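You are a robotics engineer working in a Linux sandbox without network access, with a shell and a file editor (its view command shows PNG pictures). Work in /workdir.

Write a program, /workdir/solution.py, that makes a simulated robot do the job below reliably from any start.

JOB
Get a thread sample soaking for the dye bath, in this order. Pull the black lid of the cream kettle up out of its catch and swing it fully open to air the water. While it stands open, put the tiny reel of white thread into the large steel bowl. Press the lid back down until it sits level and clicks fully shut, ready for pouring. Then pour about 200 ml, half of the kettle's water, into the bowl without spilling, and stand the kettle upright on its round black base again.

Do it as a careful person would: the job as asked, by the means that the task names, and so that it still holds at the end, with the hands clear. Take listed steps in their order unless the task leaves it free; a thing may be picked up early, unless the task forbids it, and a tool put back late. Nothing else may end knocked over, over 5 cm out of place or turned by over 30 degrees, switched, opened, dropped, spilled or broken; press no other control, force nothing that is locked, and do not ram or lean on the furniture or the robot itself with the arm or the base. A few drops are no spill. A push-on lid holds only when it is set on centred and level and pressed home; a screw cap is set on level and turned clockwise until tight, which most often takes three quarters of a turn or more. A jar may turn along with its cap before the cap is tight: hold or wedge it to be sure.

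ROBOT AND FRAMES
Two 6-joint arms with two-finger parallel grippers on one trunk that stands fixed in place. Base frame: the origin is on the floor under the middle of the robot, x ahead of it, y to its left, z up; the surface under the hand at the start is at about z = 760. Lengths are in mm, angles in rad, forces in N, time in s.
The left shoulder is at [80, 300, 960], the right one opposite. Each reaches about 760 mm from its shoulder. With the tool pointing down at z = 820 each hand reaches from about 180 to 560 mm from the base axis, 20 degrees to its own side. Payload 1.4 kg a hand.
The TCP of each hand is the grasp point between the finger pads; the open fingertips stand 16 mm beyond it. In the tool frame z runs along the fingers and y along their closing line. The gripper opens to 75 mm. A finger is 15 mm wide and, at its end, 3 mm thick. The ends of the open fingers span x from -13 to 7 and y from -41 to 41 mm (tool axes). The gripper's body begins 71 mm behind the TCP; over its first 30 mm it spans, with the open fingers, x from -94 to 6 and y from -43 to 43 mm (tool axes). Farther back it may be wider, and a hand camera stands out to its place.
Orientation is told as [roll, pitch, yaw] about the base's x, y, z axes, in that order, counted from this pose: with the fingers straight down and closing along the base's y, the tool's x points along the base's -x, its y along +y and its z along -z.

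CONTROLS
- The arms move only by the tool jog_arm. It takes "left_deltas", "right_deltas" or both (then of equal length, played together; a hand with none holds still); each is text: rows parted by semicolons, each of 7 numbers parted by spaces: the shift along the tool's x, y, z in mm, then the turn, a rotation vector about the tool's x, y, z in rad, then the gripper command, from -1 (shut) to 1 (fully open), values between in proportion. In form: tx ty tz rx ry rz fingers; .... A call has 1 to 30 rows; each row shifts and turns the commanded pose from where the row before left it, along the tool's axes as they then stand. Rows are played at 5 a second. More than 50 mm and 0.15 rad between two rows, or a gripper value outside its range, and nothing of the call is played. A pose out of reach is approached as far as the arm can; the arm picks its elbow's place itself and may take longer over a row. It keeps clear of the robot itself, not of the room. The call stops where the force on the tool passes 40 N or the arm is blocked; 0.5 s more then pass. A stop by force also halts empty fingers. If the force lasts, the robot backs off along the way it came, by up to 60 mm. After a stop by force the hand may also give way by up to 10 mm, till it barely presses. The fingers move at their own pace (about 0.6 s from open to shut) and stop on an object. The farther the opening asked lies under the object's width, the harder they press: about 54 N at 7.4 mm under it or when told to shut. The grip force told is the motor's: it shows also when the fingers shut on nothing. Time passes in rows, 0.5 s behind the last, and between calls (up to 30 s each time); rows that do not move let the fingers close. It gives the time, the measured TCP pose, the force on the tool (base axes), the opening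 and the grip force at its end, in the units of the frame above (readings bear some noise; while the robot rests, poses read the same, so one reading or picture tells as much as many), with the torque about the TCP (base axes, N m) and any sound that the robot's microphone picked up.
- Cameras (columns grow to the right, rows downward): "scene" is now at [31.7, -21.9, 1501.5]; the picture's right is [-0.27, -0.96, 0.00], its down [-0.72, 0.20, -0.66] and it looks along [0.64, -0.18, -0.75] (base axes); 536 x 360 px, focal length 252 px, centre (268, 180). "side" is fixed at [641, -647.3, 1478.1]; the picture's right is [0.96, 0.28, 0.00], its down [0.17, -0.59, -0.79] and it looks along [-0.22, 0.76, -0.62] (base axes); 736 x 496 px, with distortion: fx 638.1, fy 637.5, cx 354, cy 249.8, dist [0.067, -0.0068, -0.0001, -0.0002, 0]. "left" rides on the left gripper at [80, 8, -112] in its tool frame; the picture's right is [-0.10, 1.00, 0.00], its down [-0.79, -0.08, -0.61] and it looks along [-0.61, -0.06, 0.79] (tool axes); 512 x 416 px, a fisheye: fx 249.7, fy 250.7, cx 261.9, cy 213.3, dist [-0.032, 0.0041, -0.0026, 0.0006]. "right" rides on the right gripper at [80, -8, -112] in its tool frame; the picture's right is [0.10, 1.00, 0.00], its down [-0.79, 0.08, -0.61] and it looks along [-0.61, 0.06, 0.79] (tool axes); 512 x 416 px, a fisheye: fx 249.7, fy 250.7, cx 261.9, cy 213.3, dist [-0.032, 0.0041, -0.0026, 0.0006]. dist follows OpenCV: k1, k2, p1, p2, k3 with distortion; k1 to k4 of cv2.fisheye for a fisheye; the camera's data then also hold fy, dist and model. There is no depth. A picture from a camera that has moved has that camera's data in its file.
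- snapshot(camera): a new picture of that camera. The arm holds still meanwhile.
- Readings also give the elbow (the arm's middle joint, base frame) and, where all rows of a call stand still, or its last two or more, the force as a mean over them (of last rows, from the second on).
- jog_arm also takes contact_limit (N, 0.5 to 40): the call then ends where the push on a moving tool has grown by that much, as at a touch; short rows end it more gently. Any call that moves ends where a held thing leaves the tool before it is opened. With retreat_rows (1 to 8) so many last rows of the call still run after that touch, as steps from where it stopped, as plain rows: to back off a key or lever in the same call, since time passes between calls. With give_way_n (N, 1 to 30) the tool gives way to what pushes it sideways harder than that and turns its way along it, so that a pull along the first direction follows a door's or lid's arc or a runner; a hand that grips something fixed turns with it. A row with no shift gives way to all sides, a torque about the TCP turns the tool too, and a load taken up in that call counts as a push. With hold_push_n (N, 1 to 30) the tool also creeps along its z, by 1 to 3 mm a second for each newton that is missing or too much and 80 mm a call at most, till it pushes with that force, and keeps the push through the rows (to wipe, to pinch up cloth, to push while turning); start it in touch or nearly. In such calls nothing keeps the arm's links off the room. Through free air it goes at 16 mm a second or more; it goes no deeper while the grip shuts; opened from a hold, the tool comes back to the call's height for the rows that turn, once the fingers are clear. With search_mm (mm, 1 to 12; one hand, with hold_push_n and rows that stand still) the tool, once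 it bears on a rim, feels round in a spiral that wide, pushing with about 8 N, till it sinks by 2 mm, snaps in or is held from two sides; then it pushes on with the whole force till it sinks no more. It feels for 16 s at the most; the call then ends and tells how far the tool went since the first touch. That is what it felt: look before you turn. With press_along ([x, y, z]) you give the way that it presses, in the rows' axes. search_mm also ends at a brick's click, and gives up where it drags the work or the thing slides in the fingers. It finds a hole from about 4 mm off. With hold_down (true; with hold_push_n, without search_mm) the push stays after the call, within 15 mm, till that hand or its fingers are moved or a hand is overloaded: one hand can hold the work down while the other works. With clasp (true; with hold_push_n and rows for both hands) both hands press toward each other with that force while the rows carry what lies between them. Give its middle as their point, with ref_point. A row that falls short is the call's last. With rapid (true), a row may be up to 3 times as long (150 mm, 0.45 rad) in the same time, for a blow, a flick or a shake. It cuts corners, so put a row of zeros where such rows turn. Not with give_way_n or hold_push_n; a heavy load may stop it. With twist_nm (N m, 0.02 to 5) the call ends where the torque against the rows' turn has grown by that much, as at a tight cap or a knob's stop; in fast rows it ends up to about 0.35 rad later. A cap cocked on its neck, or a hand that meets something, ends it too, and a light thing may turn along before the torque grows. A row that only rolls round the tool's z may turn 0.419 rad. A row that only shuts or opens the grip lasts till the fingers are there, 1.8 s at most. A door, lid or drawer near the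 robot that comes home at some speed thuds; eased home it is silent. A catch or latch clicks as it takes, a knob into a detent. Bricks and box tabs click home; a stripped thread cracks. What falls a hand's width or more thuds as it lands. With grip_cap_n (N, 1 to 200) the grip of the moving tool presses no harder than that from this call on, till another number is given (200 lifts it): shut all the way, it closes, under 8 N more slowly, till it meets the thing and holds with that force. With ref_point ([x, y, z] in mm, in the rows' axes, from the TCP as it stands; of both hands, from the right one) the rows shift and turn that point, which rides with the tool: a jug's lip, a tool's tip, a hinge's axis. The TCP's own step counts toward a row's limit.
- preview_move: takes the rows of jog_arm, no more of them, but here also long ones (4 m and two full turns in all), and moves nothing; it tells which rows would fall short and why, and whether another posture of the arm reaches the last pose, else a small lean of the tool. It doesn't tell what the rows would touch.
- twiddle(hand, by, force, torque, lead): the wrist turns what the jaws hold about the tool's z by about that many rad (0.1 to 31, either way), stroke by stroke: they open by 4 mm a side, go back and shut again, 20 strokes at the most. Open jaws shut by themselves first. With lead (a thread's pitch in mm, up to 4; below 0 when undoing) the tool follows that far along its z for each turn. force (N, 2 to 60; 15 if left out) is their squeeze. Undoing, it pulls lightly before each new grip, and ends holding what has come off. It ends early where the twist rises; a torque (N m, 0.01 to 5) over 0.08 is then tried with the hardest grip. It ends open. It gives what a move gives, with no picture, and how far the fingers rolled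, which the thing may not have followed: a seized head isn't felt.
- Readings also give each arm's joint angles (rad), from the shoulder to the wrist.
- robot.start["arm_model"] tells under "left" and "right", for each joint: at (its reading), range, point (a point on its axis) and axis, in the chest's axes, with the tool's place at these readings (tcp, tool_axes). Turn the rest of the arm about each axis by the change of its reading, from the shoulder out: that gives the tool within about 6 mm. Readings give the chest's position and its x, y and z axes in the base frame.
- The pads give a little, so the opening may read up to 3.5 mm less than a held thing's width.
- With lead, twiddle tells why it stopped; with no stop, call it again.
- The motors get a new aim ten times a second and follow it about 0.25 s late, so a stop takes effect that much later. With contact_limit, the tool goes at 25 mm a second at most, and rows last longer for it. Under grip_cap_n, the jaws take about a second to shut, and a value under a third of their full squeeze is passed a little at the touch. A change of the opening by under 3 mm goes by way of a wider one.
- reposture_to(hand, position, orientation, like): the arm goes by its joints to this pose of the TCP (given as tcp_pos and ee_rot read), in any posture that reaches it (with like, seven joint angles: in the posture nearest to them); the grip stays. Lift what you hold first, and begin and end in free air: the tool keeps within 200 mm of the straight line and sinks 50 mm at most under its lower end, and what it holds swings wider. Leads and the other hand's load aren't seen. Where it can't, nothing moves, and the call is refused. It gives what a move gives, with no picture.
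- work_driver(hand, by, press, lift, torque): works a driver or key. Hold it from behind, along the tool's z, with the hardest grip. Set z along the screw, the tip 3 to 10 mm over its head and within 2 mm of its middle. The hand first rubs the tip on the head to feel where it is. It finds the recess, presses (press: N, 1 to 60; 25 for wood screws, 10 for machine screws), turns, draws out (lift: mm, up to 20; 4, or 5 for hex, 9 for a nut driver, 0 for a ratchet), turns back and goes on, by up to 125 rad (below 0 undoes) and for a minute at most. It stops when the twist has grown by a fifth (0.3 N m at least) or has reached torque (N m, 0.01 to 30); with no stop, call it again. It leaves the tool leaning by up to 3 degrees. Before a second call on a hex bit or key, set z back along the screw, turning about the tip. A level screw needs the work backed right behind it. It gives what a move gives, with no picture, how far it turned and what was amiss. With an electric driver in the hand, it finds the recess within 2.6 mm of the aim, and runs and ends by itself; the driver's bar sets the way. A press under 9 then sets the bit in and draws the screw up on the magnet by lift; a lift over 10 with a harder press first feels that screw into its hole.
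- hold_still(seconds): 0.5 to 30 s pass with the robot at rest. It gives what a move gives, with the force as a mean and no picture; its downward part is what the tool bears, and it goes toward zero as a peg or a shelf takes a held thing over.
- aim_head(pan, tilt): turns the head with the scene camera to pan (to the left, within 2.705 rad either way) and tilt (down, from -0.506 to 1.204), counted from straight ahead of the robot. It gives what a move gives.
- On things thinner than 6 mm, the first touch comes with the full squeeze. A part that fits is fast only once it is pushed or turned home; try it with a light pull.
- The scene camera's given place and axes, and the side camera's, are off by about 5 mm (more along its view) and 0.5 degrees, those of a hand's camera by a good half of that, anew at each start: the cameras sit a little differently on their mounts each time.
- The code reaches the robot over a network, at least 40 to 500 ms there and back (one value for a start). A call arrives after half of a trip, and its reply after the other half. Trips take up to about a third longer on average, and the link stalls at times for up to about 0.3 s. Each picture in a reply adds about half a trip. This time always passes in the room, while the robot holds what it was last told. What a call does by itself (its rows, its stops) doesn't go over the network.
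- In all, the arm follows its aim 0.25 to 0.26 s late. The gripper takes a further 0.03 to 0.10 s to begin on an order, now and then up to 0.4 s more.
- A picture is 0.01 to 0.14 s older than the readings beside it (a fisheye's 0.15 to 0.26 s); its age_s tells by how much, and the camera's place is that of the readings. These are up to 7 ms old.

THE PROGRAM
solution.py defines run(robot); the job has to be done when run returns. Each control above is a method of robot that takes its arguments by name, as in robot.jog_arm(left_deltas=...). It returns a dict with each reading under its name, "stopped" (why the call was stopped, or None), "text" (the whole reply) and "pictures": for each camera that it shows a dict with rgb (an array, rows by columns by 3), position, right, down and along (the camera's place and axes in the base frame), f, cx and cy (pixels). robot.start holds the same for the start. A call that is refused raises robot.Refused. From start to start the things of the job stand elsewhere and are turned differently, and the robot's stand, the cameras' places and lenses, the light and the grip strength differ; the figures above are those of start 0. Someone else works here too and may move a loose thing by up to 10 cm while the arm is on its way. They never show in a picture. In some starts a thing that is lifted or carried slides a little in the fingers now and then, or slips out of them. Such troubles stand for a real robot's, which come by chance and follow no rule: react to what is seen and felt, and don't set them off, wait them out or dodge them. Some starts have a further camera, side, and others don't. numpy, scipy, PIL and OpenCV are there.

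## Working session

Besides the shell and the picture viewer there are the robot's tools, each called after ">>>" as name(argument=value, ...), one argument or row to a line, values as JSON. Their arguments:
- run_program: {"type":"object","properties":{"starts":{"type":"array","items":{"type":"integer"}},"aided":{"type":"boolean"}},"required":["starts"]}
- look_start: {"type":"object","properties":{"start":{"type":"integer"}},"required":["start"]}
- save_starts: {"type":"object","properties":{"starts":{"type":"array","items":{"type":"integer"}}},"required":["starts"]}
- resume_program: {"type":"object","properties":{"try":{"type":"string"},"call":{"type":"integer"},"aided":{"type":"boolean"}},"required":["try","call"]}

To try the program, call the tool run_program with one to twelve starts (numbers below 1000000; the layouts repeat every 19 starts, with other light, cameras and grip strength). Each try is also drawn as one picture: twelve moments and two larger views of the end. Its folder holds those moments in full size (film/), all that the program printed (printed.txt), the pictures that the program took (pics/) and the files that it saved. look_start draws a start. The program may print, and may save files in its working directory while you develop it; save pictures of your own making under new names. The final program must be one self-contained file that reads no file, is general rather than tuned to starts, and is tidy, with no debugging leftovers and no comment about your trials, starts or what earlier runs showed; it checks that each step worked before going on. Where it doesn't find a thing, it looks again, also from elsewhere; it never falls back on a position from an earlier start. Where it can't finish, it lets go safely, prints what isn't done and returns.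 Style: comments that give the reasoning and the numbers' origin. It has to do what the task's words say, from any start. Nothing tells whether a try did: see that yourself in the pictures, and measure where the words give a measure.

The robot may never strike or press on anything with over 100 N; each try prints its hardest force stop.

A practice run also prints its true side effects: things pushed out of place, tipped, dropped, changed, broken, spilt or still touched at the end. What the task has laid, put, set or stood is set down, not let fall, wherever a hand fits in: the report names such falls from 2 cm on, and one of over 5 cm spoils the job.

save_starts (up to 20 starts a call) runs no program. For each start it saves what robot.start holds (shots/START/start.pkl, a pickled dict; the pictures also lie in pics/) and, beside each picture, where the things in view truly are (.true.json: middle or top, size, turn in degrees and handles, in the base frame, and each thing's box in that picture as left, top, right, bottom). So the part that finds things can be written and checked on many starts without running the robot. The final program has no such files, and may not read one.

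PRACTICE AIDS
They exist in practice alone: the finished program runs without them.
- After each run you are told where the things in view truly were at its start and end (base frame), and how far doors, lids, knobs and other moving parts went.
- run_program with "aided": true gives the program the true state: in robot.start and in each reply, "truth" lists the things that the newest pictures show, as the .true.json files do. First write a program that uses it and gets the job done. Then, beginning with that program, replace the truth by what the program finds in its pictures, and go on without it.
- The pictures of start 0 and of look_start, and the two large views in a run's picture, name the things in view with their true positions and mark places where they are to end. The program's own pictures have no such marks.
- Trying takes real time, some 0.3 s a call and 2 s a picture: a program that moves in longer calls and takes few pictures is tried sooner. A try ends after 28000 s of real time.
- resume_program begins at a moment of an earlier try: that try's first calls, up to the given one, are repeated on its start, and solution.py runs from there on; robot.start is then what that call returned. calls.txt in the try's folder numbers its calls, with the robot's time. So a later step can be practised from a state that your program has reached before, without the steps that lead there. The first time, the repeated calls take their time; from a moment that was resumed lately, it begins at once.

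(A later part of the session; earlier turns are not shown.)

```bash
cd /workdir; python3 -c "
import pickle,json,glob
import numpy as np
for s in range(19):
    d=pickle.load(open(f'shots/{s}/start.pkl','rb'))
    T={}
    for f in glob.glob(f'shots/{s}/pics/*.true.json'):
        for t in json.load(open(f))['things']: T[t['name']]=t
    print('---',s,list(d['pictures']),d['left_tcp_pos'],d['right_tcp_pos'],d['head pan, tilt'],d['chest position'], d['pictures']['scene']['position'],d['pictures']['scene']['f'])
    for n in ['kettle lid','kettle','kettle base','dye bowl','thread spool','kettle switch','kettle plug']:
        t=T.get(n)
        if t: print('  ',n,{k:v for k,v in t.items() if k not in('name','box','moves','tilt')})
    print('   others',[(n,t['centre']) for n,t in T.items() if n not in ['kettle lid','kettle','kettle base','dye bowl','thread spool','kettle switch','kettle plug']])
"
python3 -c "
from PIL import Image
for k in range(0,19,6):
    ims=[Image.open(f'/workdir/shots/{s}/pics/000_scene.png') for s in range(k,min(k+6,19))]
    W=Image.new('RGB',(536*3,720))
    for i,im in enumerate(ims): W.paste(im,((i%3)*536,(i//3)*360))
    W.save(f'/tmp/m{k}.png')
"
```

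```text
--- 0 ['scene', 'right', 'left', 'side'] [394.2, 299.6, 890.8] [397.5, -299.9, 885.6] [-0.276, 0.846] [0.1, 0.1, 959.9] [  31.7  -21.9 1501.5] 252.3
   kettle lid {'centre': [561.0, -143.0, 975.0], 'handles': [[560.0, -127.0, 998.0]], 'axis': [1.0, 0.0, 0.0], 'pivot': [560.0, -202.0, 975.0], 'now': -0.0, 'shut_open': [0.0, 82.0]}
   kettle {'centre': [560.0, -171.0, 874.0], 'size': [219.0, 156.0, 196.0], 'yaw': -90.0, 'foot_top_z': [776.0, 972.0], 'handles': [[560.0, -265.0, 889.0]]}
   kettle base {'centre': [560.0, -140.0, 771.0], 'size': [179.0, 179.0, 23.0], 'yaw': -90.0, 'foot_top_z': [760.0, 783.0]}
   dye bowl {'centre': [580.0, 120.0, 822.0], 'size': [260.0, 256.0, 125.0], 'yaw': -90.0, 'foot_top_z': [760.0, 885.0]}
   thread spool {'centre': [393.0, 220.0, 781.0], 'size': [28.0, 28.0, 43.0], 'yaw': -48.0, 'foot_top_z': [760.0, 803.0]}
   kettle switch {'centre': [463.0, -195.0, 798.0], 'handles': [[459.0, -198.0, 802.0]], 'axis': [0.5, -0.87, 0.0], 'pivot': [497.0, -176.0, 798.0], 'now': 0.0, 'shut_open': [0.0, 14.0]}
   kettle plug {'centre': [540.0, -380.0, 781.0], 'size': [36.0, 40.0, 43.0], 'yaw': -90.0, 'foot_top_z': [760.0, 803.0]}
   others [('kettle base cord', [569.0, -268.0, 769.0]), ('ball winder core', [800.0, -260.0, 807.0]), ('ball winder crank', [660.0, -620.0, 823.0]), ('taut yarn hank', [676.0, 600.0, 813.0])]
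--- 1 ['scene', 'right', 'left', 'side'] [396.9, 301.1, 886.5] [399.0, -299.5, 885.5] [0.016, 0.953] [0.0, -0.0, 959.7] [2.8500e+01 1.2000e+00 1.4932e+03] 249.4
   kettle lid {'centre': [611.0, -93.0, 975.0], 'handles': [[610.0, -77.0, 998.0]], 'axis': [1.0, 0.0, 0.0], 'pivot': [610.0, -152.0, 975.0], 'now': -0.0, 'shut_open': [0.0, 82.0]}
   kettle {'centre': [610.0, -121.0, 874.0], 'size': [219.0, 156.0, 196.0], 'yaw': -90.0, 'foot_top_z': [776.0, 972.0], 'handles': [[610.0, -215.0, 889.0]]}
   kettle base {'centre': [610.0, -90.0, 771.0], 'size': [179.0, 179.0, 23.0], 'yaw': -90.0, 'foot_top_z': [760.0, 783.0]}
   dye bowl {'centre': [667.0, 194.0, 822.0], 'size': [260.0, 256.0, 125.0], 'yaw': 6.0, 'foot_top_z': [760.0, 885.0]}
   thread spool {'centre': [449.0, 92.0, 781.0], 'size': [28.0, 28.0, 43.0], 'yaw': 157.0, 'foot_top_z': [760.0, 803.0]}
   kettle switch {'centre': [513.0, -145.0, 798.0], 'handles': [[509.0, -148.0, 802.0]], 'axis': [0.5, -0.87, 0.0], 'pivot': [547.0, -126.0, 798.0], 'now': 0.0, 'shut_open': [0.0, 14.0]}
   kettle plug {'centre': [590.0, -330.0, 781.0], 'size': [36.0, 40.0, 43.0], 'yaw': -90.0, 'foot_top_z': [760.0, 803.0]}
   others [('kettle base cord', [619.0, -218.0, 769.0]), ('ball winder crank', [710.0, -570.0, 823.0]), ('ball winder core', [790.0, -130.0, 807.0])]
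--- 2 ['scene', 'right', 'left', 'side'] [396.5, 301.0, 886.1] [397.6, -300.3, 885.2] [-0.185, 0.724] [-0.1, 0.0, 959.7] [  39.2  -15.9 1511.7] 234.5
   kettle lid {'centre': [611.0, -143.0, 975.0], 'handles': [[610.0, -127.0, 998.0]], 'axis': [1.0, 0.0, 0.0], 'pivot': [610.0, -202.0, 975.0], 'now': -0.0, 'shut_open': [0.0, 82.0]}
   kettle {'centre': [610.0, -171.0, 874.0], 'size': [219.0, 156.0, 196.0], 'yaw': -90.0, 'foot_top_z': [776.0, 972.0], 'handles': [[610.0, -265.0, 889.0]]}
   kettle base {'centre': [610.0, -140.0, 771.0], 'size': [179.0, 179.0, 23.0], 'yaw': -90.0, 'foot_top_z': [760.0, 783.0]}
   dye bowl {'centre': [645.0, 112.0, 822.0], 'size': [260.0, 256.0, 125.0], 'yaw': -10.0, 'foot_top_z': [760.0, 885.0]}
   thread spool {'centre': [461.0, 237.0, 781.0], 'size': [28.0, 28.0, 43.0], 'yaw': -60.0, 'foot_top_z': [760.0, 803.0]}
   kettle switch {'centre': [513.0, -195.0, 798.0], 'handles': [[509.0, -198.0, 802.0]], 'axis': [0.5, -0.87, 0.0], 'pivot': [547.0, -176.0, 798.0], 'now': 0.0, 'shut_open': [0.0, 14.0]}
   kettle plug {'centre': [590.0, -380.0, 781.0], 'size': [36.0, 40.0, 43.0], 'yaw': -90.0, 'foot_top_z': [760.0, 803.0]}
   others [('kettle base cord', [619.0, -268.0, 769.0]), ('ball winder core', [790.0, -180.0, 807.0])]
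--- 3 ['scene', 'right', 'left', 'side'] [397.9, 303.3, 885.3] [396.6, -297.8, 884.4] [0.243, 0.845] [-0.3, 0.1, 959.9] [  32.4   19.4 1501.7] 206.1
   kettle lid {'centre': [611.0, -143.0, 975.0], 'handles': [[610.0, -127.0, 998.0]], 'axis': [1.0, 0.0, 0.0], 'pivot': [610.0, -202.0, 975.0], 'now': -0.0, 'shut_open': [0.0, 82.0]}
   kettle {'centre': [610.0, -171.0, 874.0], 'size': [219.0, 156.0, 196.0], 'yaw': -90.0, 'foot_top_z': [776.0, 972.0], 'handles': [[610.0, -265.0, 889.0]]}
   kettle base {'centre': [610.0, -140.0, 771.0], 'size': [179.0, 179.0, 23.0], 'yaw': -90.0, 'foot_top_z': [760.0, 783.0]}
   dye bowl {'centre': [654.0, 111.0, 822.0], 'size': [260.0, 256.0, 125.0], 'yaw': -171.0, 'foot_top_z': [760.0, 885.0]}
   thread spool {'centre': [394.0, 193.0, 781.0], 'size': [28.0, 28.0, 43.0], 'yaw': 99.0, 'foot_top_z': [760.0, 803.0]}
   kettle switch {'centre': [513.0, -195.0, 798.0], 'handles': [[509.0, -198.0, 802.0]], 'axis': [0.5, -0.87, 0.0], 'pivot': [547.0, -176.0, 798.0], 'now': 0.0, 'shut_open': [0.0, 14.0]}
   kettle plug {'centre': [590.0, -380.0, 781.0], 'size': [36.0, 40.0, 43.0], 'yaw': -90.0, 'foot_top_z': [760.0, 803.0]}
   others [('kettle base cord', [619.0, -268.0, 769.0]), ('ball winder core', [790.0, -180.0, 807.0]), ('taut yarn hank', [726.0, 600.0, 813.0])]
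--- 4 ['scene', 'right', 'left', 'side'] [398.2, 300.6, 886.3] [397.4, -299.4, 885.0] [0.017, 0.969] [-0.2, 0.0, 960.1] [2.7600e+01 1.4000e+00 1.4921e+03] 239.2
   kettle lid {'centre': [561.0, -93.0, 975.0], 'handles': [[560.0, -77.0, 998.0]], 'axis': [1.0, 0.0, 0.0], 'pivot': [560.0, -152.0, 975.0], 'now': -0.0, 'shut_open': [0.0, 82.0]}
   kettle {'centre': [560.0, -121.0, 874.0], 'size': [219.0, 156.0, 196.0], 'yaw': -90.0, 'foot_top_z': [776.0, 972.0], 'handles': [[560.0, -215.0, 889.0]]}
   kettle base {'centre': [560.0, -90.0, 771.0], 'size': [179.0, 179.0, 23.0], 'yaw': -90.0, 'foot_top_z': [760.0, 783.0]}
   dye bowl {'centre': [593.0, 196.0, 822.0], 'size': [260.0, 256.0, 125.0], 'yaw': 94.0, 'foot_top_z': [760.0, 885.0]}
   thread spool {'centre': [416.0, 174.0, 781.0], 'size': [28.0, 28.0, 43.0], 'yaw': 157.0, 'foot_top_z': [760.0, 803.0]}
   kettle switch {'centre': [463.0, -145.0, 798.0], 'handles': [[459.0, -148.0, 802.0]], 'axis': [0.5, -0.87, 0.0], 'pivot': [497.0, -126.0, 798.0], 'now': 0.0, 'shut_open': [0.0, 14.0]}
   kettle plug {'centre': [540.0, -330.0, 781.0], 'size': [36.0, 40.0, 43.0], 'yaw': -90.0, 'foot_top_z': [760.0, 803.0]}
   others [('kettle base cord', [569.0, -218.0, 769.0]), ('ball winder crank', [660.0, -570.0, 823.0]), ('ball winder core', [800.0, -210.0, 807.0])]
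--- 5 ['scene', 'right', 'left', 'side'] [305.8, 301.4, 885.1] [398.1, -302.8, 884.6] [0.155, 0.963] [-0.2, 0.0, 960.0] [  27.    11.5 1492.5] 260.1
   kettle lid {'centre': [511.0, -93.0, 975.0], 'handles': [[510.0, -77.0, 998.0]], 'axis': [1.0, 0.0, 0.0], 'pivot': [510.0, -152.0, 975.0], 'now': -0.0, 'shut_open': [0.0, 82.0]}
   kettle {'centre': [510.0, -121.0, 874.0], 'size': [219.0, 156.0, 196.0], 'yaw': -90.0, 'foot_top_z': [776.0, 972.0], 'handles': [[510.0, -215.0, 889.0]]}
   kettle base {'centre': [510.0, -90.0, 771.0], 'size': [179.0, 179.0, 23.0], 'yaw': -90.0, 'foot_top_z': [760.0, 783.0]}
   dye bowl {'centre': [514.0, 181.0, 822.0], 'size': [260.0, 256.0, 125.0], 'yaw': 178.0, 'foot_top_z': [760.0, 885.0]}
   thread spool {'centre': [373.0, 356.0, 781.0], 'size': [28.0, 28.0, 43.0], 'yaw': 101.0, 'foot_top_z': [760.0, 803.0]}
   kettle switch {'centre': [413.0, -145.0, 798.0], 'handles': [[409.0, -148.0, 802.0]], 'axis': [0.5, -0.87, 0.0], 'pivot': [447.0, -126.0, 798.0], 'now': 0.0, 'shut_open': [0.0, 14.0]}
   kettle plug {'centre': [490.0, -330.0, 781.0], 'size': [36.0, 40.0, 43.0], 'yaw': -90.0, 'foot_top_z': [760.0, 803.0]}
   others [('kettle base cord', [519.0, -218.0, 769.0]), ('ball winder crank', [610.0, -570.0, 823.0]), ('ball winder core', [750.0, -210.0, 807.0]), ('ball winder chuck', [760.0, -498.0, 811.0])]
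--- 6 ['scene', 'right', 'left', 'side'] [394.6, 301.4, 889.2] [397.3, -297.6, 882.5] [-0.312, 0.805] [-0.1, 0.1, 959.9] [  32.9  -25.5 1504.9] 234.4
   kettle lid {'centre': [561.0, -193.0, 975.0], 'handles': [[560.0, -177.0, 998.0]], 'axis': [1.0, 0.0, 0.0], 'pivot': [560.0, -252.0, 975.0], 'now': -0.0, 'shut_open': [0.0, 82.0]}
   kettle {'centre': [560.0, -221.0, 874.0], 'size': [219.0, 156.0, 196.0], 'yaw': -90.0, 'foot_top_z': [776.0, 972.0], 'handles': [[560.0, -315.0, 889.0]]}
   kettle base {'centre': [560.0, -190.0, 771.0], 'size': [179.0, 179.0, 23.0], 'yaw': -90.0, 'foot_top_z': [760.0, 783.0]}
   dye bowl {'centre': [603.0, 82.0, 822.0], 'size': [260.0, 256.0, 125.0], 'yaw': 83.0, 'foot_top_z': [760.0, 885.0]}
   thread spool {'centre': [413.0, 156.0, 781.0], 'size': [28.0, 28.0, 43.0], 'yaw': 133.0, 'foot_top_z': [760.0, 803.0]}
   kettle switch {'centre': [463.0, -245.0, 798.0], 'handles': [[459.0, -248.0, 802.0]], 'axis': [0.5, -0.87, 0.0], 'pivot': [497.0, -226.0, 798.0], 'now': 0.0, 'shut_open': [0.0, 14.0]}
   kettle plug {'centre': [540.0, -430.0, 781.0], 'size': [36.0, 40.0, 43.0], 'yaw': -90.0, 'foot_top_z': [760.0, 803.0]}
   others [('kettle base cord', [569.0, -318.0, 769.0]), ('ball winder core', [800.0, -310.0, 807.0]), ('taut yarn hank', [676.0, 550.0, 813.0])]
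--- 7 ['scene', 'right', 'left', 'side'] [397.0, 301.3, 885.0] [397.2, -301.5, 884.4] [-0.051, 0.815] [0.1, -0.0, 960.3] [  36.2   -4.2 1504. ] 212.3
   kettle lid {'centre': [611.0, -143.0, 975.0], 'handles': [[610.0, -127.0, 998.0]], 'axis': [1.0, 0.0, 0.0], 'pivot': [610.0, -202.0, 975.0], 'now': -0.0, 'shut_open': [0.0, 82.0]}
   kettle {'centre': [610.0, -171.0, 874.0], 'size': [219.0, 156.0, 196.0], 'yaw': -90.0, 'foot_top_z': [776.0, 972.0], 'handles': [[610.0, -265.0, 889.0]]}
   kettle base {'centre': [610.0, -140.0, 771.0], 'size': [179.0, 179.0, 23.0], 'yaw': -90.0, 'foot_top_z': [760.0, 783.0]}
   dye bowl {'centre': [637.0, 129.0, 822.0], 'size': [260.0, 256.0, 125.0], 'yaw': 172.0, 'foot_top_z': [760.0, 885.0]}
   thread spool {'centre': [454.0, 37.0, 781.0], 'size': [28.0, 28.0, 43.0], 'yaw': -80.0, 'foot_top_z': [760.0, 803.0]}
   kettle switch {'centre': [513.0, -195.0, 798.0], 'handles': [[509.0, -198.0, 802.0]], 'axis': [0.5, -0.87, 0.0], 'pivot': [547.0, -176.0, 798.0], 'now': 0.0, 'shut_open': [0.0, 14.0]}
   kettle plug {'centre': [590.0, -380.0, 781.0], 'size': [36.0, 40.0, 43.0], 'yaw': -90.0, 'foot_top_z': [760.0, 803.0]}
   others [('kettle base cord', [619.0, -268.0, 769.0]), ('ball winder core', [790.0, -180.0, 807.0]), ('ball winder crank', [710.0, -620.0, 823.0])]
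--- 8 ['scene', 'right', 'left', 'side'] [399.5, 300.3, 885.5] [397.7, -302.8, 884.5] [-0.087, 0.988] [0.0, -0.1, 960.1] [  26.    -6.4 1490.7] 260.2
   kettle lid {'centre': [611.0, -143.0, 975.0], 'handles': [[610.0, -127.0, 998.0]], 'axis': [1.0, 0.0, 0.0], 'pivot': [610.0, -202.0, 975.0], 'now': -0.0, 'shut_open': [0.0, 82.0]}
   kettle {'centre': [610.0, -171.0, 874.0], 'size': [219.0, 156.0, 196.0], 'yaw': -90.0, 'foot_top_z': [776.0, 972.0], 'handles': [[610.0, -265.0, 889.0]]}
   kettle base {'centre': [610.0, -140.0, 771.0], 'size': [179.0, 179.0, 23.0], 'yaw': -90.0, 'foot_top_z': [760.0, 783.0]}
   dye bowl {'centre': [630.0, 120.0, 822.0], 'size': [260.0, 256.0, 125.0], 'yaw': -90.0, 'foot_top_z': [760.0, 885.0]}
   thread spool {'centre': [418.0, 323.0, 781.0], 'size': [28.0, 28.0, 43.0], 'yaw': -120.0, 'foot_top_z': [760.0, 803.0]}
   kettle switch {'centre': [513.0, -195.0, 798.0], 'handles': [[509.0, -198.0, 802.0]], 'axis': [0.5, -0.87, 0.0], 'pivot': [547.0, -176.0, 798.0], 'now': 0.0, 'shut_open': [0.0, 14.0]}
   kettle plug {'centre': [590.0, -380.0, 781.0], 'size': [36.0, 40.0, 43.0], 'yaw': -90.0, 'foot_top_z': [760.0, 803.0]}
   others [('kettle base cord', [619.0, -268.0, 769.0]), ('ball winder core', [790.0, -180.0, 807.0]), ('ball winder crank', [710.0, -620.0, 823.0]), ('taut yarn hank', [726.0, 600.0, 813.0])]
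--- 9 ['scene', 'right', 'left', 'side'] [394.1, 302.8, 888.0] [396.8, -302.9, 884.1] [0.145, 0.913] [0.1, 0.0, 959.9] [  30.2   11.1 1496.4] 243.3
   kettle lid {'centre': [561.0, -143.0, 975.0], 'handles': [[560.0, -127.0, 998.0]], 'axis': [1.0, 0.0, 0.0], 'pivot': [560.0, -202.0, 975.0], 'now': -0.0, 'shut_open': [0.0, 82.0]}
   kettle {'centre': [560.0, -171.0, 874.0], 'size': [219.0, 156.0, 196.0], 'yaw': -90.0, 'foot_top_z': [776.0, 972.0], 'handles': [[560.0, -265.0, 889.0]]}
   kettle base {'centre': [560.0, -140.0, 771.0], 'size': [179.0, 179.0, 23.0], 'yaw': -90.0, 'foot_top_z': [760.0, 783.0]}
   dye bowl {'centre': [580.0, 120.0, 822.0], 'size': [260.0, 256.0, 125.0], 'yaw': -90.0, 'foot_top_z': [760.0, 885.0]}
   thread spool {'centre': [412.0, 257.0, 781.0], 'size': [28.0, 28.0, 43.0], 'yaw': 84.0, 'foot_top_z': [760.0, 803.0]}
   kettle switch {'centre': [463.0, -195.0, 798.0], 'handles': [[459.0, -198.0, 802.0]], 'axis': [0.5, -0.87, 0.0], 'pivot': [497.0, -176.0, 798.0], 'now': 0.0, 'shut_open': [0.0, 14.0]}
   kettle plug {'centre': [540.0, -380.0, 781.0], 'size': [36.0, 40.0, 43.0], 'yaw': -90.0, 'foot_top_z': [760.0, 803.0]}
   others [('kettle base cord', [569.0, -268.0, 769.0]), ('ball winder core', [800.0, -260.0, 807.0]), ('ball winder crank', [660.0, -620.0, 823.0]), ('taut yarn hank', [676.0, 600.0, 813.0])]
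--- 10 ['scene', 'right', 'left', 'side'] [396.7, 299.5, 885.6] [399.6, -301.0, 884.7] [-0.215, 0.899] [0.0, -0.0, 959.9] [  30.   -16.6 1497.3] 254.1
   kettle lid {'centre': [561.0, -143.0, 975.0], 'handles': [[560.0, -127.0, 998.0]], 'axis': [1.0, 0.0, 0.0], 'pivot': [560.0, -202.0, 975.0], 'now': -0.0, 'shut_open': [0.0, 82.0]}
   kettle {'centre': [560.0, -171.0, 874.0], 'size': [219.0, 156.0, 196.0], 'yaw': -90.0, 'foot_top_z': [776.0, 972.0], 'handles': [[560.0, -265.0, 889.0]]}
   kettle base {'centre': [560.0, -140.0, 771.0], 'size': [179.0, 179.0, 23.0], 'yaw': -90.0, 'foot_top_z': [760.0, 783.0]}
   dye bowl {'centre': [571.0, 110.0, 822.0], 'size': [260.0, 256.0, 125.0], 'yaw': -96.0, 'foot_top_z': [760.0, 885.0]}
   thread spool {'centre': [387.0, 154.0, 781.0], 'size': [28.0, 28.0, 43.0], 'yaw': -9.0, 'foot_top_z': [760.0, 803.0]}
   kettle switch {'centre': [463.0, -195.0, 798.0], 'handles': [[459.0, -198.0, 802.0]], 'axis': [0.5, -0.87, 0.0], 'pivot': [497.0, -176.0, 798.0], 'now': 0.0, 'shut_open': [0.0, 14.0]}
   kettle plug {'centre': [540.0, -380.0, 781.0], 'size': [36.0, 40.0, 43.0], 'yaw': -90.0, 'foot_top_z': [760.0, 803.0]}
   others [('kettle base cord', [569.0, -268.0, 769.0]), ('ball winder core', [800.0, -260.0, 807.0]), ('ball winder crank', [660.0, -620.0, 823.0]), ('taut yarn hank', [676.0, 600.0, 813.0])]
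--- 11 ['scene', 'right', 'left', 'side'] [397.4, 299.4, 886.3] [398.1, -300.9, 884.9] [-0.063, 0.934] [0.0, 0.0, 960.0] [  29.5   -4.8 1494.7] 206.7
   kettle lid {'centre': [561.0, -143.0, 975.0], 'handles': [[560.0, -127.0, 998.0]], 'axis': [1.0, 0.0, 0.0], 'pivot': [560.0, -202.0, 975.0], 'now': -0.0, 'shut_open': [0.0, 82.0]}
   kettle {'centre': [560.0, -171.0, 874.0], 'size': [219.0, 156.0, 196.0], 'yaw': -90.0, 'foot_top_z': [776.0, 972.0], 'handles': [[560.0, -265.0, 889.0]]}
   kettle base {'centre': [560.0, -140.0, 771.0], 'size': [179.0, 179.0, 23.0], 'yaw': -90.0, 'foot_top_z': [760.0, 783.0]}
   dye bowl {'centre': [580.0, 120.0, 822.0], 'size': [260.0, 256.0, 125.0], 'yaw': -90.0, 'foot_top_z': [760.0, 885.0]}
   thread spool {'centre': [405.0, 132.0, 781.0], 'size': [28.0, 28.0, 43.0], 'yaw': 65.0, 'foot_top_z': [760.0, 803.0]}
   kettle switch {'centre': [463.0, -195.0, 798.0], 'handles': [[459.0, -198.0, 802.0]], 'axis': [0.5, -0.87, 0.0], 'pivot': [497.0, -176.0, 798.0], 'now': 0.0, 'shut_open': [0.0, 14.0]}
   kettle plug {'centre': [540.0, -380.0, 781.0], 'size': [36.0, 40.0, 43.0], 'yaw': -90.0, 'foot_top_z': [760.0, 803.0]}
   others [('kettle base cord', [569.0, -268.0, 769.0]), ('ball winder core', [800.0, -260.0, 807.0]), ('ball winder crank', [660.0, -620.0, 823.0]), ('taut yarn hank', [676.0, 600.0, 813.0])]
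--- 12 ['scene', 'right', 'left', 'side'] [397.8, 300.3, 885.2] [397.1, -297.7, 884.1] [0.154, 0.759] [0.0, -0.1, 960.1] [  38.    13.  1508.7] 226.9
   kettle lid {'centre': [561.0, -143.0, 975.0], 'handles': [[560.0, -127.0, 998.0]], 'axis': [1.0, 0.0, 0.0], 'pivot': [560.0, -202.0, 975.0], 'now': -0.0, 'shut_open': [0.0, 82.0]}
   kettle {'centre': [560.0, -171.0, 874.0], 'size': [219.0, 156.0, 196.0], 'yaw': -90.0, 'foot_top_z': [776.0, 972.0], 'handles': [[560.0, -265.0, 889.0]]}
   kettle base {'centre': [560.0, -140.0, 771.0], 'size': [179.0, 179.0, 23.0], 'yaw': -90.0, 'foot_top_z': [760.0, 783.0]}
   dye bowl {'centre': [590.0, 125.0, 822.0], 'size': [260.0, 256.0, 125.0], 'yaw': 174.0, 'foot_top_z': [760.0, 885.0]}
   thread spool {'centre': [412.0, 253.0, 781.0], 'size': [28.0, 28.0, 43.0], 'yaw': 74.0, 'foot_top_z': [760.0, 803.0]}
   kettle switch {'centre': [463.0, -195.0, 798.0], 'handles': [[459.0, -198.0, 802.0]], 'axis': [0.5, -0.87, 0.0], 'pivot': [497.0, -176.0, 798.0], 'now': 0.0, 'shut_open': [0.0, 14.0]}
   kettle plug {'centre': [540.0, -380.0, 781.0], 'size': [36.0, 40.0, 43.0], 'yaw': -90.0, 'foot_top_z': [760.0, 803.0]}
   others [('kettle base cord', [569.0, -268.0, 769.0]), ('ball winder core', [800.0, -260.0, 807.0]), ('taut yarn hank', [676.0, 600.0, 813.0]), ('ball winder crank', [660.0, -620.0, 823.0])]
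--- 13 ['scene', 'right', 'left', 'side'] [398.0, 300.9, 886.1] [398.8, -300.4, 885.5] [-0.152, 1.002] [-0.0, 0.0, 959.9] [  24.6  -10.8 1489.7] 277.6
   kettle lid {'centre': [561.0, -143.0, 975.0], 'handles': [[560.0, -127.0, 998.0]], 'axis': [1.0, 0.0, 0.0], 'pivot': [560.0, -202.0, 975.0], 'now': -0.0, 'shut_open': [0.0, 82.0]}
   kettle {'centre': [560.0, -171.0, 874.0], 'size': [219.0, 156.0, 196.0], 'yaw': -90.0, 'foot_top_z': [776.0, 972.0], 'handles': [[560.0, -265.0, 889.0]]}
   kettle base {'centre': [560.0, -140.0, 771.0], 'size': [179.0, 179.0, 23.0], 'yaw': -90.0, 'foot_top_z': [760.0, 783.0]}
   dye bowl {'centre': [571.0, 143.0, 822.0], 'size': [260.0, 256.0, 125.0], 'yaw': 178.0, 'foot_top_z': [760.0, 885.0]}
   thread spool {'centre': [390.0, 99.0, 781.0], 'size': [28.0, 28.0, 43.0], 'yaw': 139.0, 'foot_top_z': [760.0, 803.0]}
   kettle switch {'centre': [463.0, -195.0, 798.0], 'handles': [[459.0, -198.0, 802.0]], 'axis': [0.5, -0.87, 0.0], 'pivot': [497.0, -176.0, 798.0], 'now': 0.0, 'shut_open': [0.0, 14.0]}
   kettle plug {'centre': [540.0, -380.0, 781.0], 'size': [36.0, 40.0, 43.0], 'yaw': -90.0, 'foot_top_z': [760.0, 803.0]}
   others [('kettle base cord', [569.0, -268.0, 769.0]), ('ball winder core', [800.0, -260.0, 807.0]), ('taut yarn hank', [676.0, 600.0, 813.0]), ('ball winder crank', [660.0, -620.0, 823.0])]
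--- 14 ['scene', 'right', 'left', 'side'] [397.8, 299.5, 885.9] [397.0, -300.5, 884.5] [-0.08, 0.787] [-0.1, 0.1, 960.0] [  37.5   -6.7 1506.5] 268.6
   kettle lid {'centre': [611.0, -93.0, 975.0], 'handles': [[610.0, -77.0, 998.0]], 'axis': [1.0, 0.0, 0.0], 'pivot': [610.0, -152.0, 975.0], 'now': -0.0, 'shut_open': [0.0, 82.0]}
   kettle {'centre': [610.0, -121.0, 874.0], 'size': [219.0, 156.0, 196.0], 'yaw': -90.0, 'foot_top_z': [776.0, 972.0], 'handles': [[610.0, -215.0, 889.0]]}
   kettle base {'centre': [610.0, -90.0, 771.0], 'size': [179.0, 179.0, 23.0], 'yaw': -90.0, 'foot_top_z': [760.0, 783.0]}
   dye bowl {'centre': [630.0, 170.0, 822.0], 'size': [260.0, 256.0, 125.0], 'yaw': -90.0, 'foot_top_z': [760.0, 885.0]}
   thread spool {'centre': [439.0, 192.0, 781.0], 'size': [28.0, 28.0, 43.0], 'yaw': 16.0, 'foot_top_z': [760.0, 803.0]}
   kettle switch {'centre': [513.0, -145.0, 798.0], 'handles': [[509.0, -148.0, 802.0]], 'axis': [0.5, -0.87, 0.0], 'pivot': [547.0, -126.0, 798.0], 'now': 0.0, 'shut_open': [0.0, 14.0]}
   kettle plug {'centre': [590.0, -330.0, 781.0], 'size': [36.0, 40.0, 43.0], 'yaw': -90.0, 'foot_top_z': [760.0, 803.0]}
   others [('kettle base cord', [619.0, -218.0, 769.0]), ('ball winder crank', [710.0, -570.0, 823.0]), ('ball winder core', [790.0, -130.0, 807.0])]
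--- 15 ['scene', 'right', 'left', 'side'] [398.1, 299.6, 884.9] [396.6, -299.2, 884.6] [0.014, 0.831] [-0.1, -0.1, 959.9] [3.5500e+01 1.1000e+00 1.5028e+03] 251.4
   kettle lid {'centre': [561.0, -93.0, 975.0], 'handles': [[560.0, -77.0, 998.0]], 'axis': [1.0, 0.0, 0.0], 'pivot': [560.0, -152.0, 975.0], 'now': -0.0, 'shut_open': [0.0, 82.0]}
   kettle {'centre': [560.0, -121.0, 874.0], 'size': [219.0, 156.0, 196.0], 'yaw': -90.0, 'foot_top_z': [776.0, 972.0], 'handles': [[560.0, -215.0, 889.0]]}
   kettle base {'centre': [560.0, -90.0, 771.0], 'size': [179.0, 179.0, 23.0], 'yaw': -90.0, 'foot_top_z': [760.0, 783.0]}
   dye bowl {'centre': [561.0, 171.0, 822.0], 'size': [260.0, 256.0, 125.0], 'yaw': -100.0, 'foot_top_z': [760.0, 885.0]}
   thread spool {'centre': [342.0, 359.0, 781.0], 'size': [28.0, 28.0, 43.0], 'yaw': -43.0, 'foot_top_z': [760.0, 803.0]}
   kettle switch {'centre': [463.0, -145.0, 798.0], 'handles': [[459.0, -148.0, 802.0]], 'axis': [0.5, -0.87, 0.0], 'pivot': [497.0, -126.0, 798.0], 'now': 0.0, 'shut_open': [0.0, 14.0]}
   kettle plug {'centre': [540.0, -330.0, 781.0], 'size': [36.0, 40.0, 43.0], 'yaw': -90.0, 'foot_top_z': [760.0, 803.0]}
   others [('kettle base cord', [569.0, -218.0, 769.0]), ('ball winder crank', [660.0, -570.0, 823.0]), ('ball winder core', [800.0, -210.0, 807.0])]
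--- 16 ['scene', 'right', 'left', 'side'] [398.2, 301.2, 885.6] [397.5, -302.0, 884.3] [0.063, 0.737] [-0.0, -0.1, 960.1] [  39.9    5.4 1510.7] 230.5
   kettle lid {'centre': [611.0, -143.0, 975.0], 'handles': [[610.0, -127.0, 998.0]], 'axis': [1.0, 0.0, 0.0], 'pivot': [610.0, -202.0, 975.0], 'now': -0.0, 'shut_open': [0.0, 82.0]}
   kettle {'centre': [610.0, -171.0, 874.0], 'size': [219.0, 156.0, 196.0], 'yaw': -90.0, 'foot_top_z': [776.0, 972.0], 'handles': [[610.0, -265.0, 889.0]]}
   kettle base {'centre': [610.0, -140.0, 771.0], 'size': [179.0, 179.0, 23.0], 'yaw': -90.0, 'foot_top_z': [760.0, 783.0]}
   dye bowl {'centre': [640.0, 106.0, 822.0], 'size': [260.0, 256.0, 125.0], 'yaw': 4.0, 'foot_top_z': [760.0, 885.0]}
   thread spool {'centre': [399.0, 265.0, 781.0], 'size': [28.0, 28.0, 43.0], 'yaw': -158.0, 'foot_top_z': [760.0, 803.0]}
   kettle switch {'centre': [513.0, -195.0, 798.0], 'handles': [[509.0, -198.0, 802.0]], 'axis': [0.5, -0.87, 0.0], 'pivot': [547.0, -176.0, 798.0], 'now': 0.0, 'shut_open': [0.0, 14.0]}
   kettle plug {'centre': [590.0, -380.0, 781.0], 'size': [36.0, 40.0, 43.0], 'yaw': -90.0, 'foot_top_z': [760.0, 803.0]}
   others [('kettle base cord', [619.0, -268.0, 769.0]), ('ball winder core', [790.0, -180.0, 807.0]), ('ball winder crank', [710.0, -620.0, 823.0])]
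--- 17 ['scene', 'right', 'left', 'side'] [398.2, 299.8, 886.4] [397.6, -300.1, 885.7] [-0.082, 1.007] [0.0, -0.1, 960.0] [  24.9   -5.8 1489.3] 258.8
   kettle lid {'centre': [511.0, -143.0, 975.0], 'handles': [[510.0, -127.0, 998.0]], 'axis': [1.0, 0.0, 0.0], 'pivot': [510.0, -202.0, 975.0], 'now': -0.0, 'shut_open': [0.0, 82.0]}
   kettle {'centre': [510.0, -171.0, 874.0], 'size': [219.0, 156.0, 196.0], 'yaw': -90.0, 'foot_top_z': [776.0, 972.0], 'handles': [[510.0, -265.0, 889.0]]}
   kettle base {'centre': [510.0, -140.0, 771.0], 'size': [179.0, 179.0, 23.0], 'yaw': -90.0, 'foot_top_z': [760.0, 783.0]}
   dye bowl {'centre': [520.0, 107.0, 822.0], 'size': [260.0, 256.0, 125.0], 'yaw': -84.0, 'foot_top_z': [760.0, 885.0]}
   thread spool {'centre': [352.0, 285.0, 781.0], 'size': [28.0, 28.0, 43.0], 'yaw': -145.0, 'foot_top_z': [760.0, 803.0]}
   kettle switch {'centre': [413.0, -195.0, 798.0], 'handles': [[409.0, -198.0, 802.0]], 'axis': [0.5, -0.87, 0.0], 'pivot': [447.0, -176.0, 798.0], 'now': 0.0, 'shut_open': [0.0, 14.0]}
   kettle plug {'centre': [490.0, -380.0, 781.0], 'size': [36.0, 40.0, 43.0], 'yaw': -90.0, 'foot_top_z': [760.0, 803.0]}
   others [('kettle base cord', [519.0, -268.0, 769.0]), ('ball winder core', [750.0, -260.0, 807.0]), ('taut yarn hank', [626.0, 600.0, 813.0]), ('ball winder crank', [610.0, -620.0, 823.0]), ('empty spool', [750.0, -40.0, 811.0]), ('ball winder chuck', [760.0, -548.0, 811.0])]
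--- 18 ['scene', 'right', 'left', 'side'] [398.0, 299.0, 885.0] [397.4, -300.3, 884.6] [-0.204, 0.935] [-0.1, -0.1, 960.3] [  28.1  -15.4 1494.5] 234.7
   kettle lid {'centre': [611.0, -143.0, 975.0], 'handles': [[610.0, -127.0, 998.0]], 'axis': [1.0, 0.0, 0.0], 'pivot': [610.0, -202.0, 975.0], 'now': -0.0, 'shut_open': [0.0, 82.0]}
   kettle {'centre': [610.0, -171.0, 874.0], 'size': [219.0, 156.0, 196.0], 'yaw': -90.0, 'foot_top_z': [776.0, 972.0], 'handles': [[610.0, -265.0, 889.0]]}
   kettle base {'centre': [610.0, -140.0, 771.0], 'size': [179.0, 179.0, 23.0], 'yaw': -90.0, 'foot_top_z': [760.0, 783.0]}
   dye bowl {'centre': [638.0, 132.0, 822.0], 'size': [260.0, 256.0, 125.0], 'yaw': -10.0, 'foot_top_z': [760.0, 885.0]}
   thread spool {'centre': [412.0, 168.0, 781.0], 'size': [28.0, 28.0, 43.0], 'yaw': -135.0, 'foot_top_z': [760.0, 803.0]}
   kettle switch {'centre': [513.0, -195.0, 798.0], 'handles': [[509.0, -198.0, 802.0]], 'axis': [0.5, -0.87, 0.0], 'pivot': [547.0, -176.0, 798.0], 'now': 0.0, 'shut_open': [0.0, 14.0]}
   kettle plug {'centre': [590.0, -380.0, 781.0], 'size': [36.0, 40.0, 43.0], 'yaw': -90.0, 'foot_top_z': [760.0, 803.0]}
   others [('kettle base cord', [619.0, -268.0, 769.0]), ('ball winder core', [790.0, -180.0, 807.0])]
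```

View /tmp/m0.png

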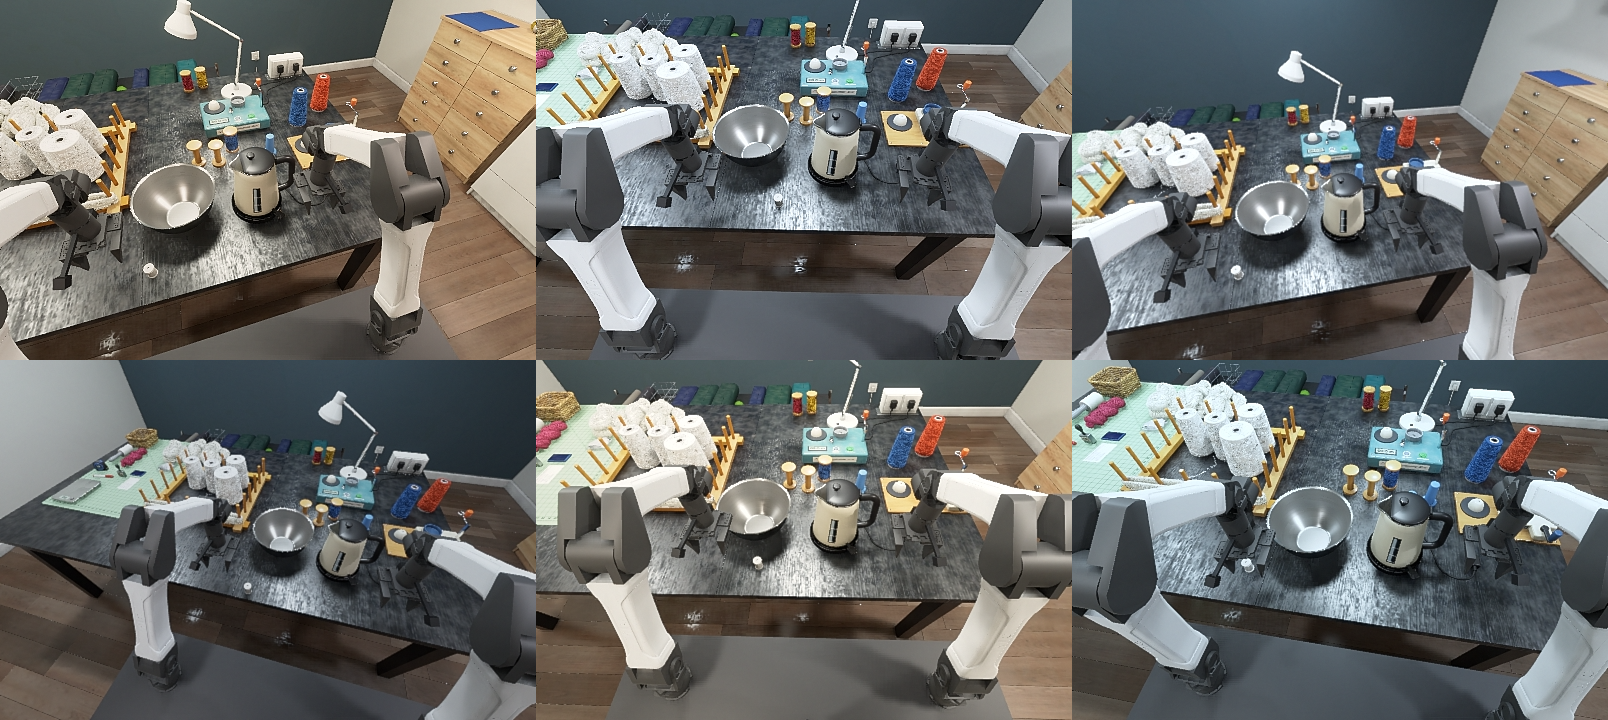

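```bash
cd /workdir; python3 -c "
from PIL import Image
import json
W=Image.new('RGB',(1600,1200))
for i,s in enumerate([0,1,2,3,4,5,6,7,8,9,10,11]):
    im=Image.open(f'/workdir/shots/{s}/pics/000_side.png').resize((400,270))
    W.paste(im,((i%4)*400,(i//4)*270))
W=W.crop((0,0,1600,810))
W.save('/tmp/s.png')
for s in range(19):
    print(s,json.load(open(f'/workdir/shots/{s}/pics/000_side.json'))['position'])
"

```

```text
0 [641.0, -647.3, 1478.1]
1 [798.7, -604.1, 1460.2]
2 [227.5, -740.1, 1911.4]
3 [466.3, -514.7, 1689.6]
4 [457.2, 161.5, 1819.4]
5 [1337.3, 503.2, 1609.2]
6 [1062.2, 22.8, 1579.5]
7 [674.8, -628.4, 1489.6]
8 [-5.4, -411.0, 1635.1]
9 [631.8, -519.2, 1651.7]
10 [777.0, 312.8, 1682.6]
11 [545.0, 113.9, 1816.1]
12 [685.0, 60.4, 1832.0]
13 [390.3, 305.8, 1778.6]
14 [307.0, -568.8, 1556.8]
15 [264.2, -530.9, 1689.3]
16 [213.6, 705.3, 1992.7]
17 [455.5, -529.3, 1697.4]
18 [735.2, 120.1, 1791.9]
```

View /tmp/s.png

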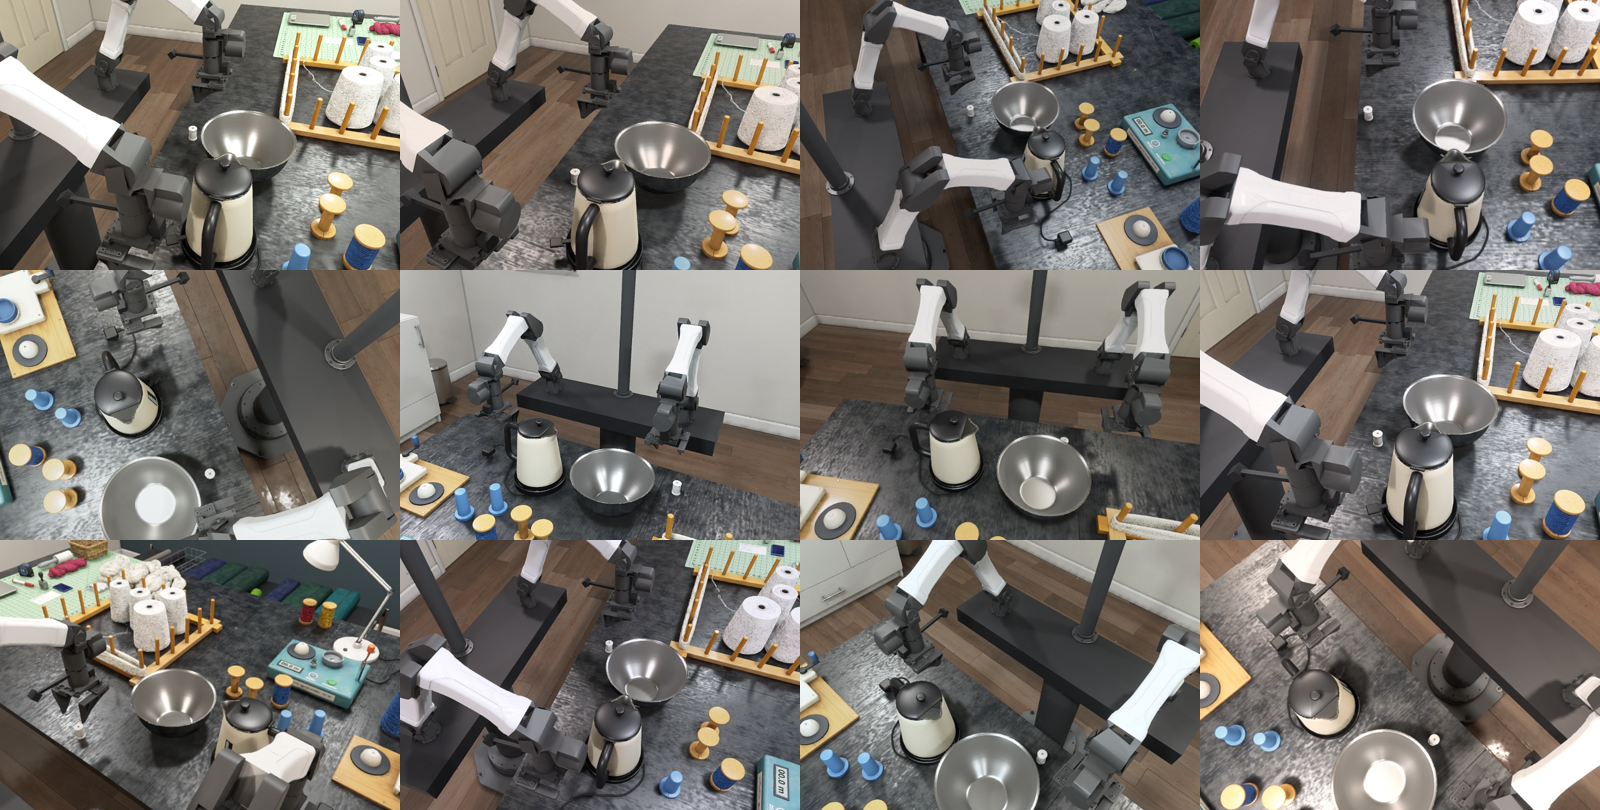

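```bash
cd /workdir; python3 -c "
from PIL import Image
import json
W=Image.new('RGB',(1600,1000))
for i,s in enumerate([5,6,10,4,3,7,9,1]):
    T={t['name']:t for t in json.load(open(f'/workdir/shots/{s}/pics/000_side.true.json'))['things']}
    b=T['kettle']['box']; cx=(b[0]+b[2])/2; cy=(b[1]+b[3])/2; h=max(b[2]-b[0],(b[3]-b[1])*0.8)*0.62
    im=Image.open(f'/workdir/shots/{s}/pics/000_side.png').resize((400,500),Image.LANCZOS,box=(max(0,cx-h),max(0,cy-h*1.25),min(736,cx+h),min(496,cy+h*1.25)))
    W.paste(im,((i%4)*400,(i//4)*500))
W.save('/tmp/s.png')
"

```

```text
(no output)
```

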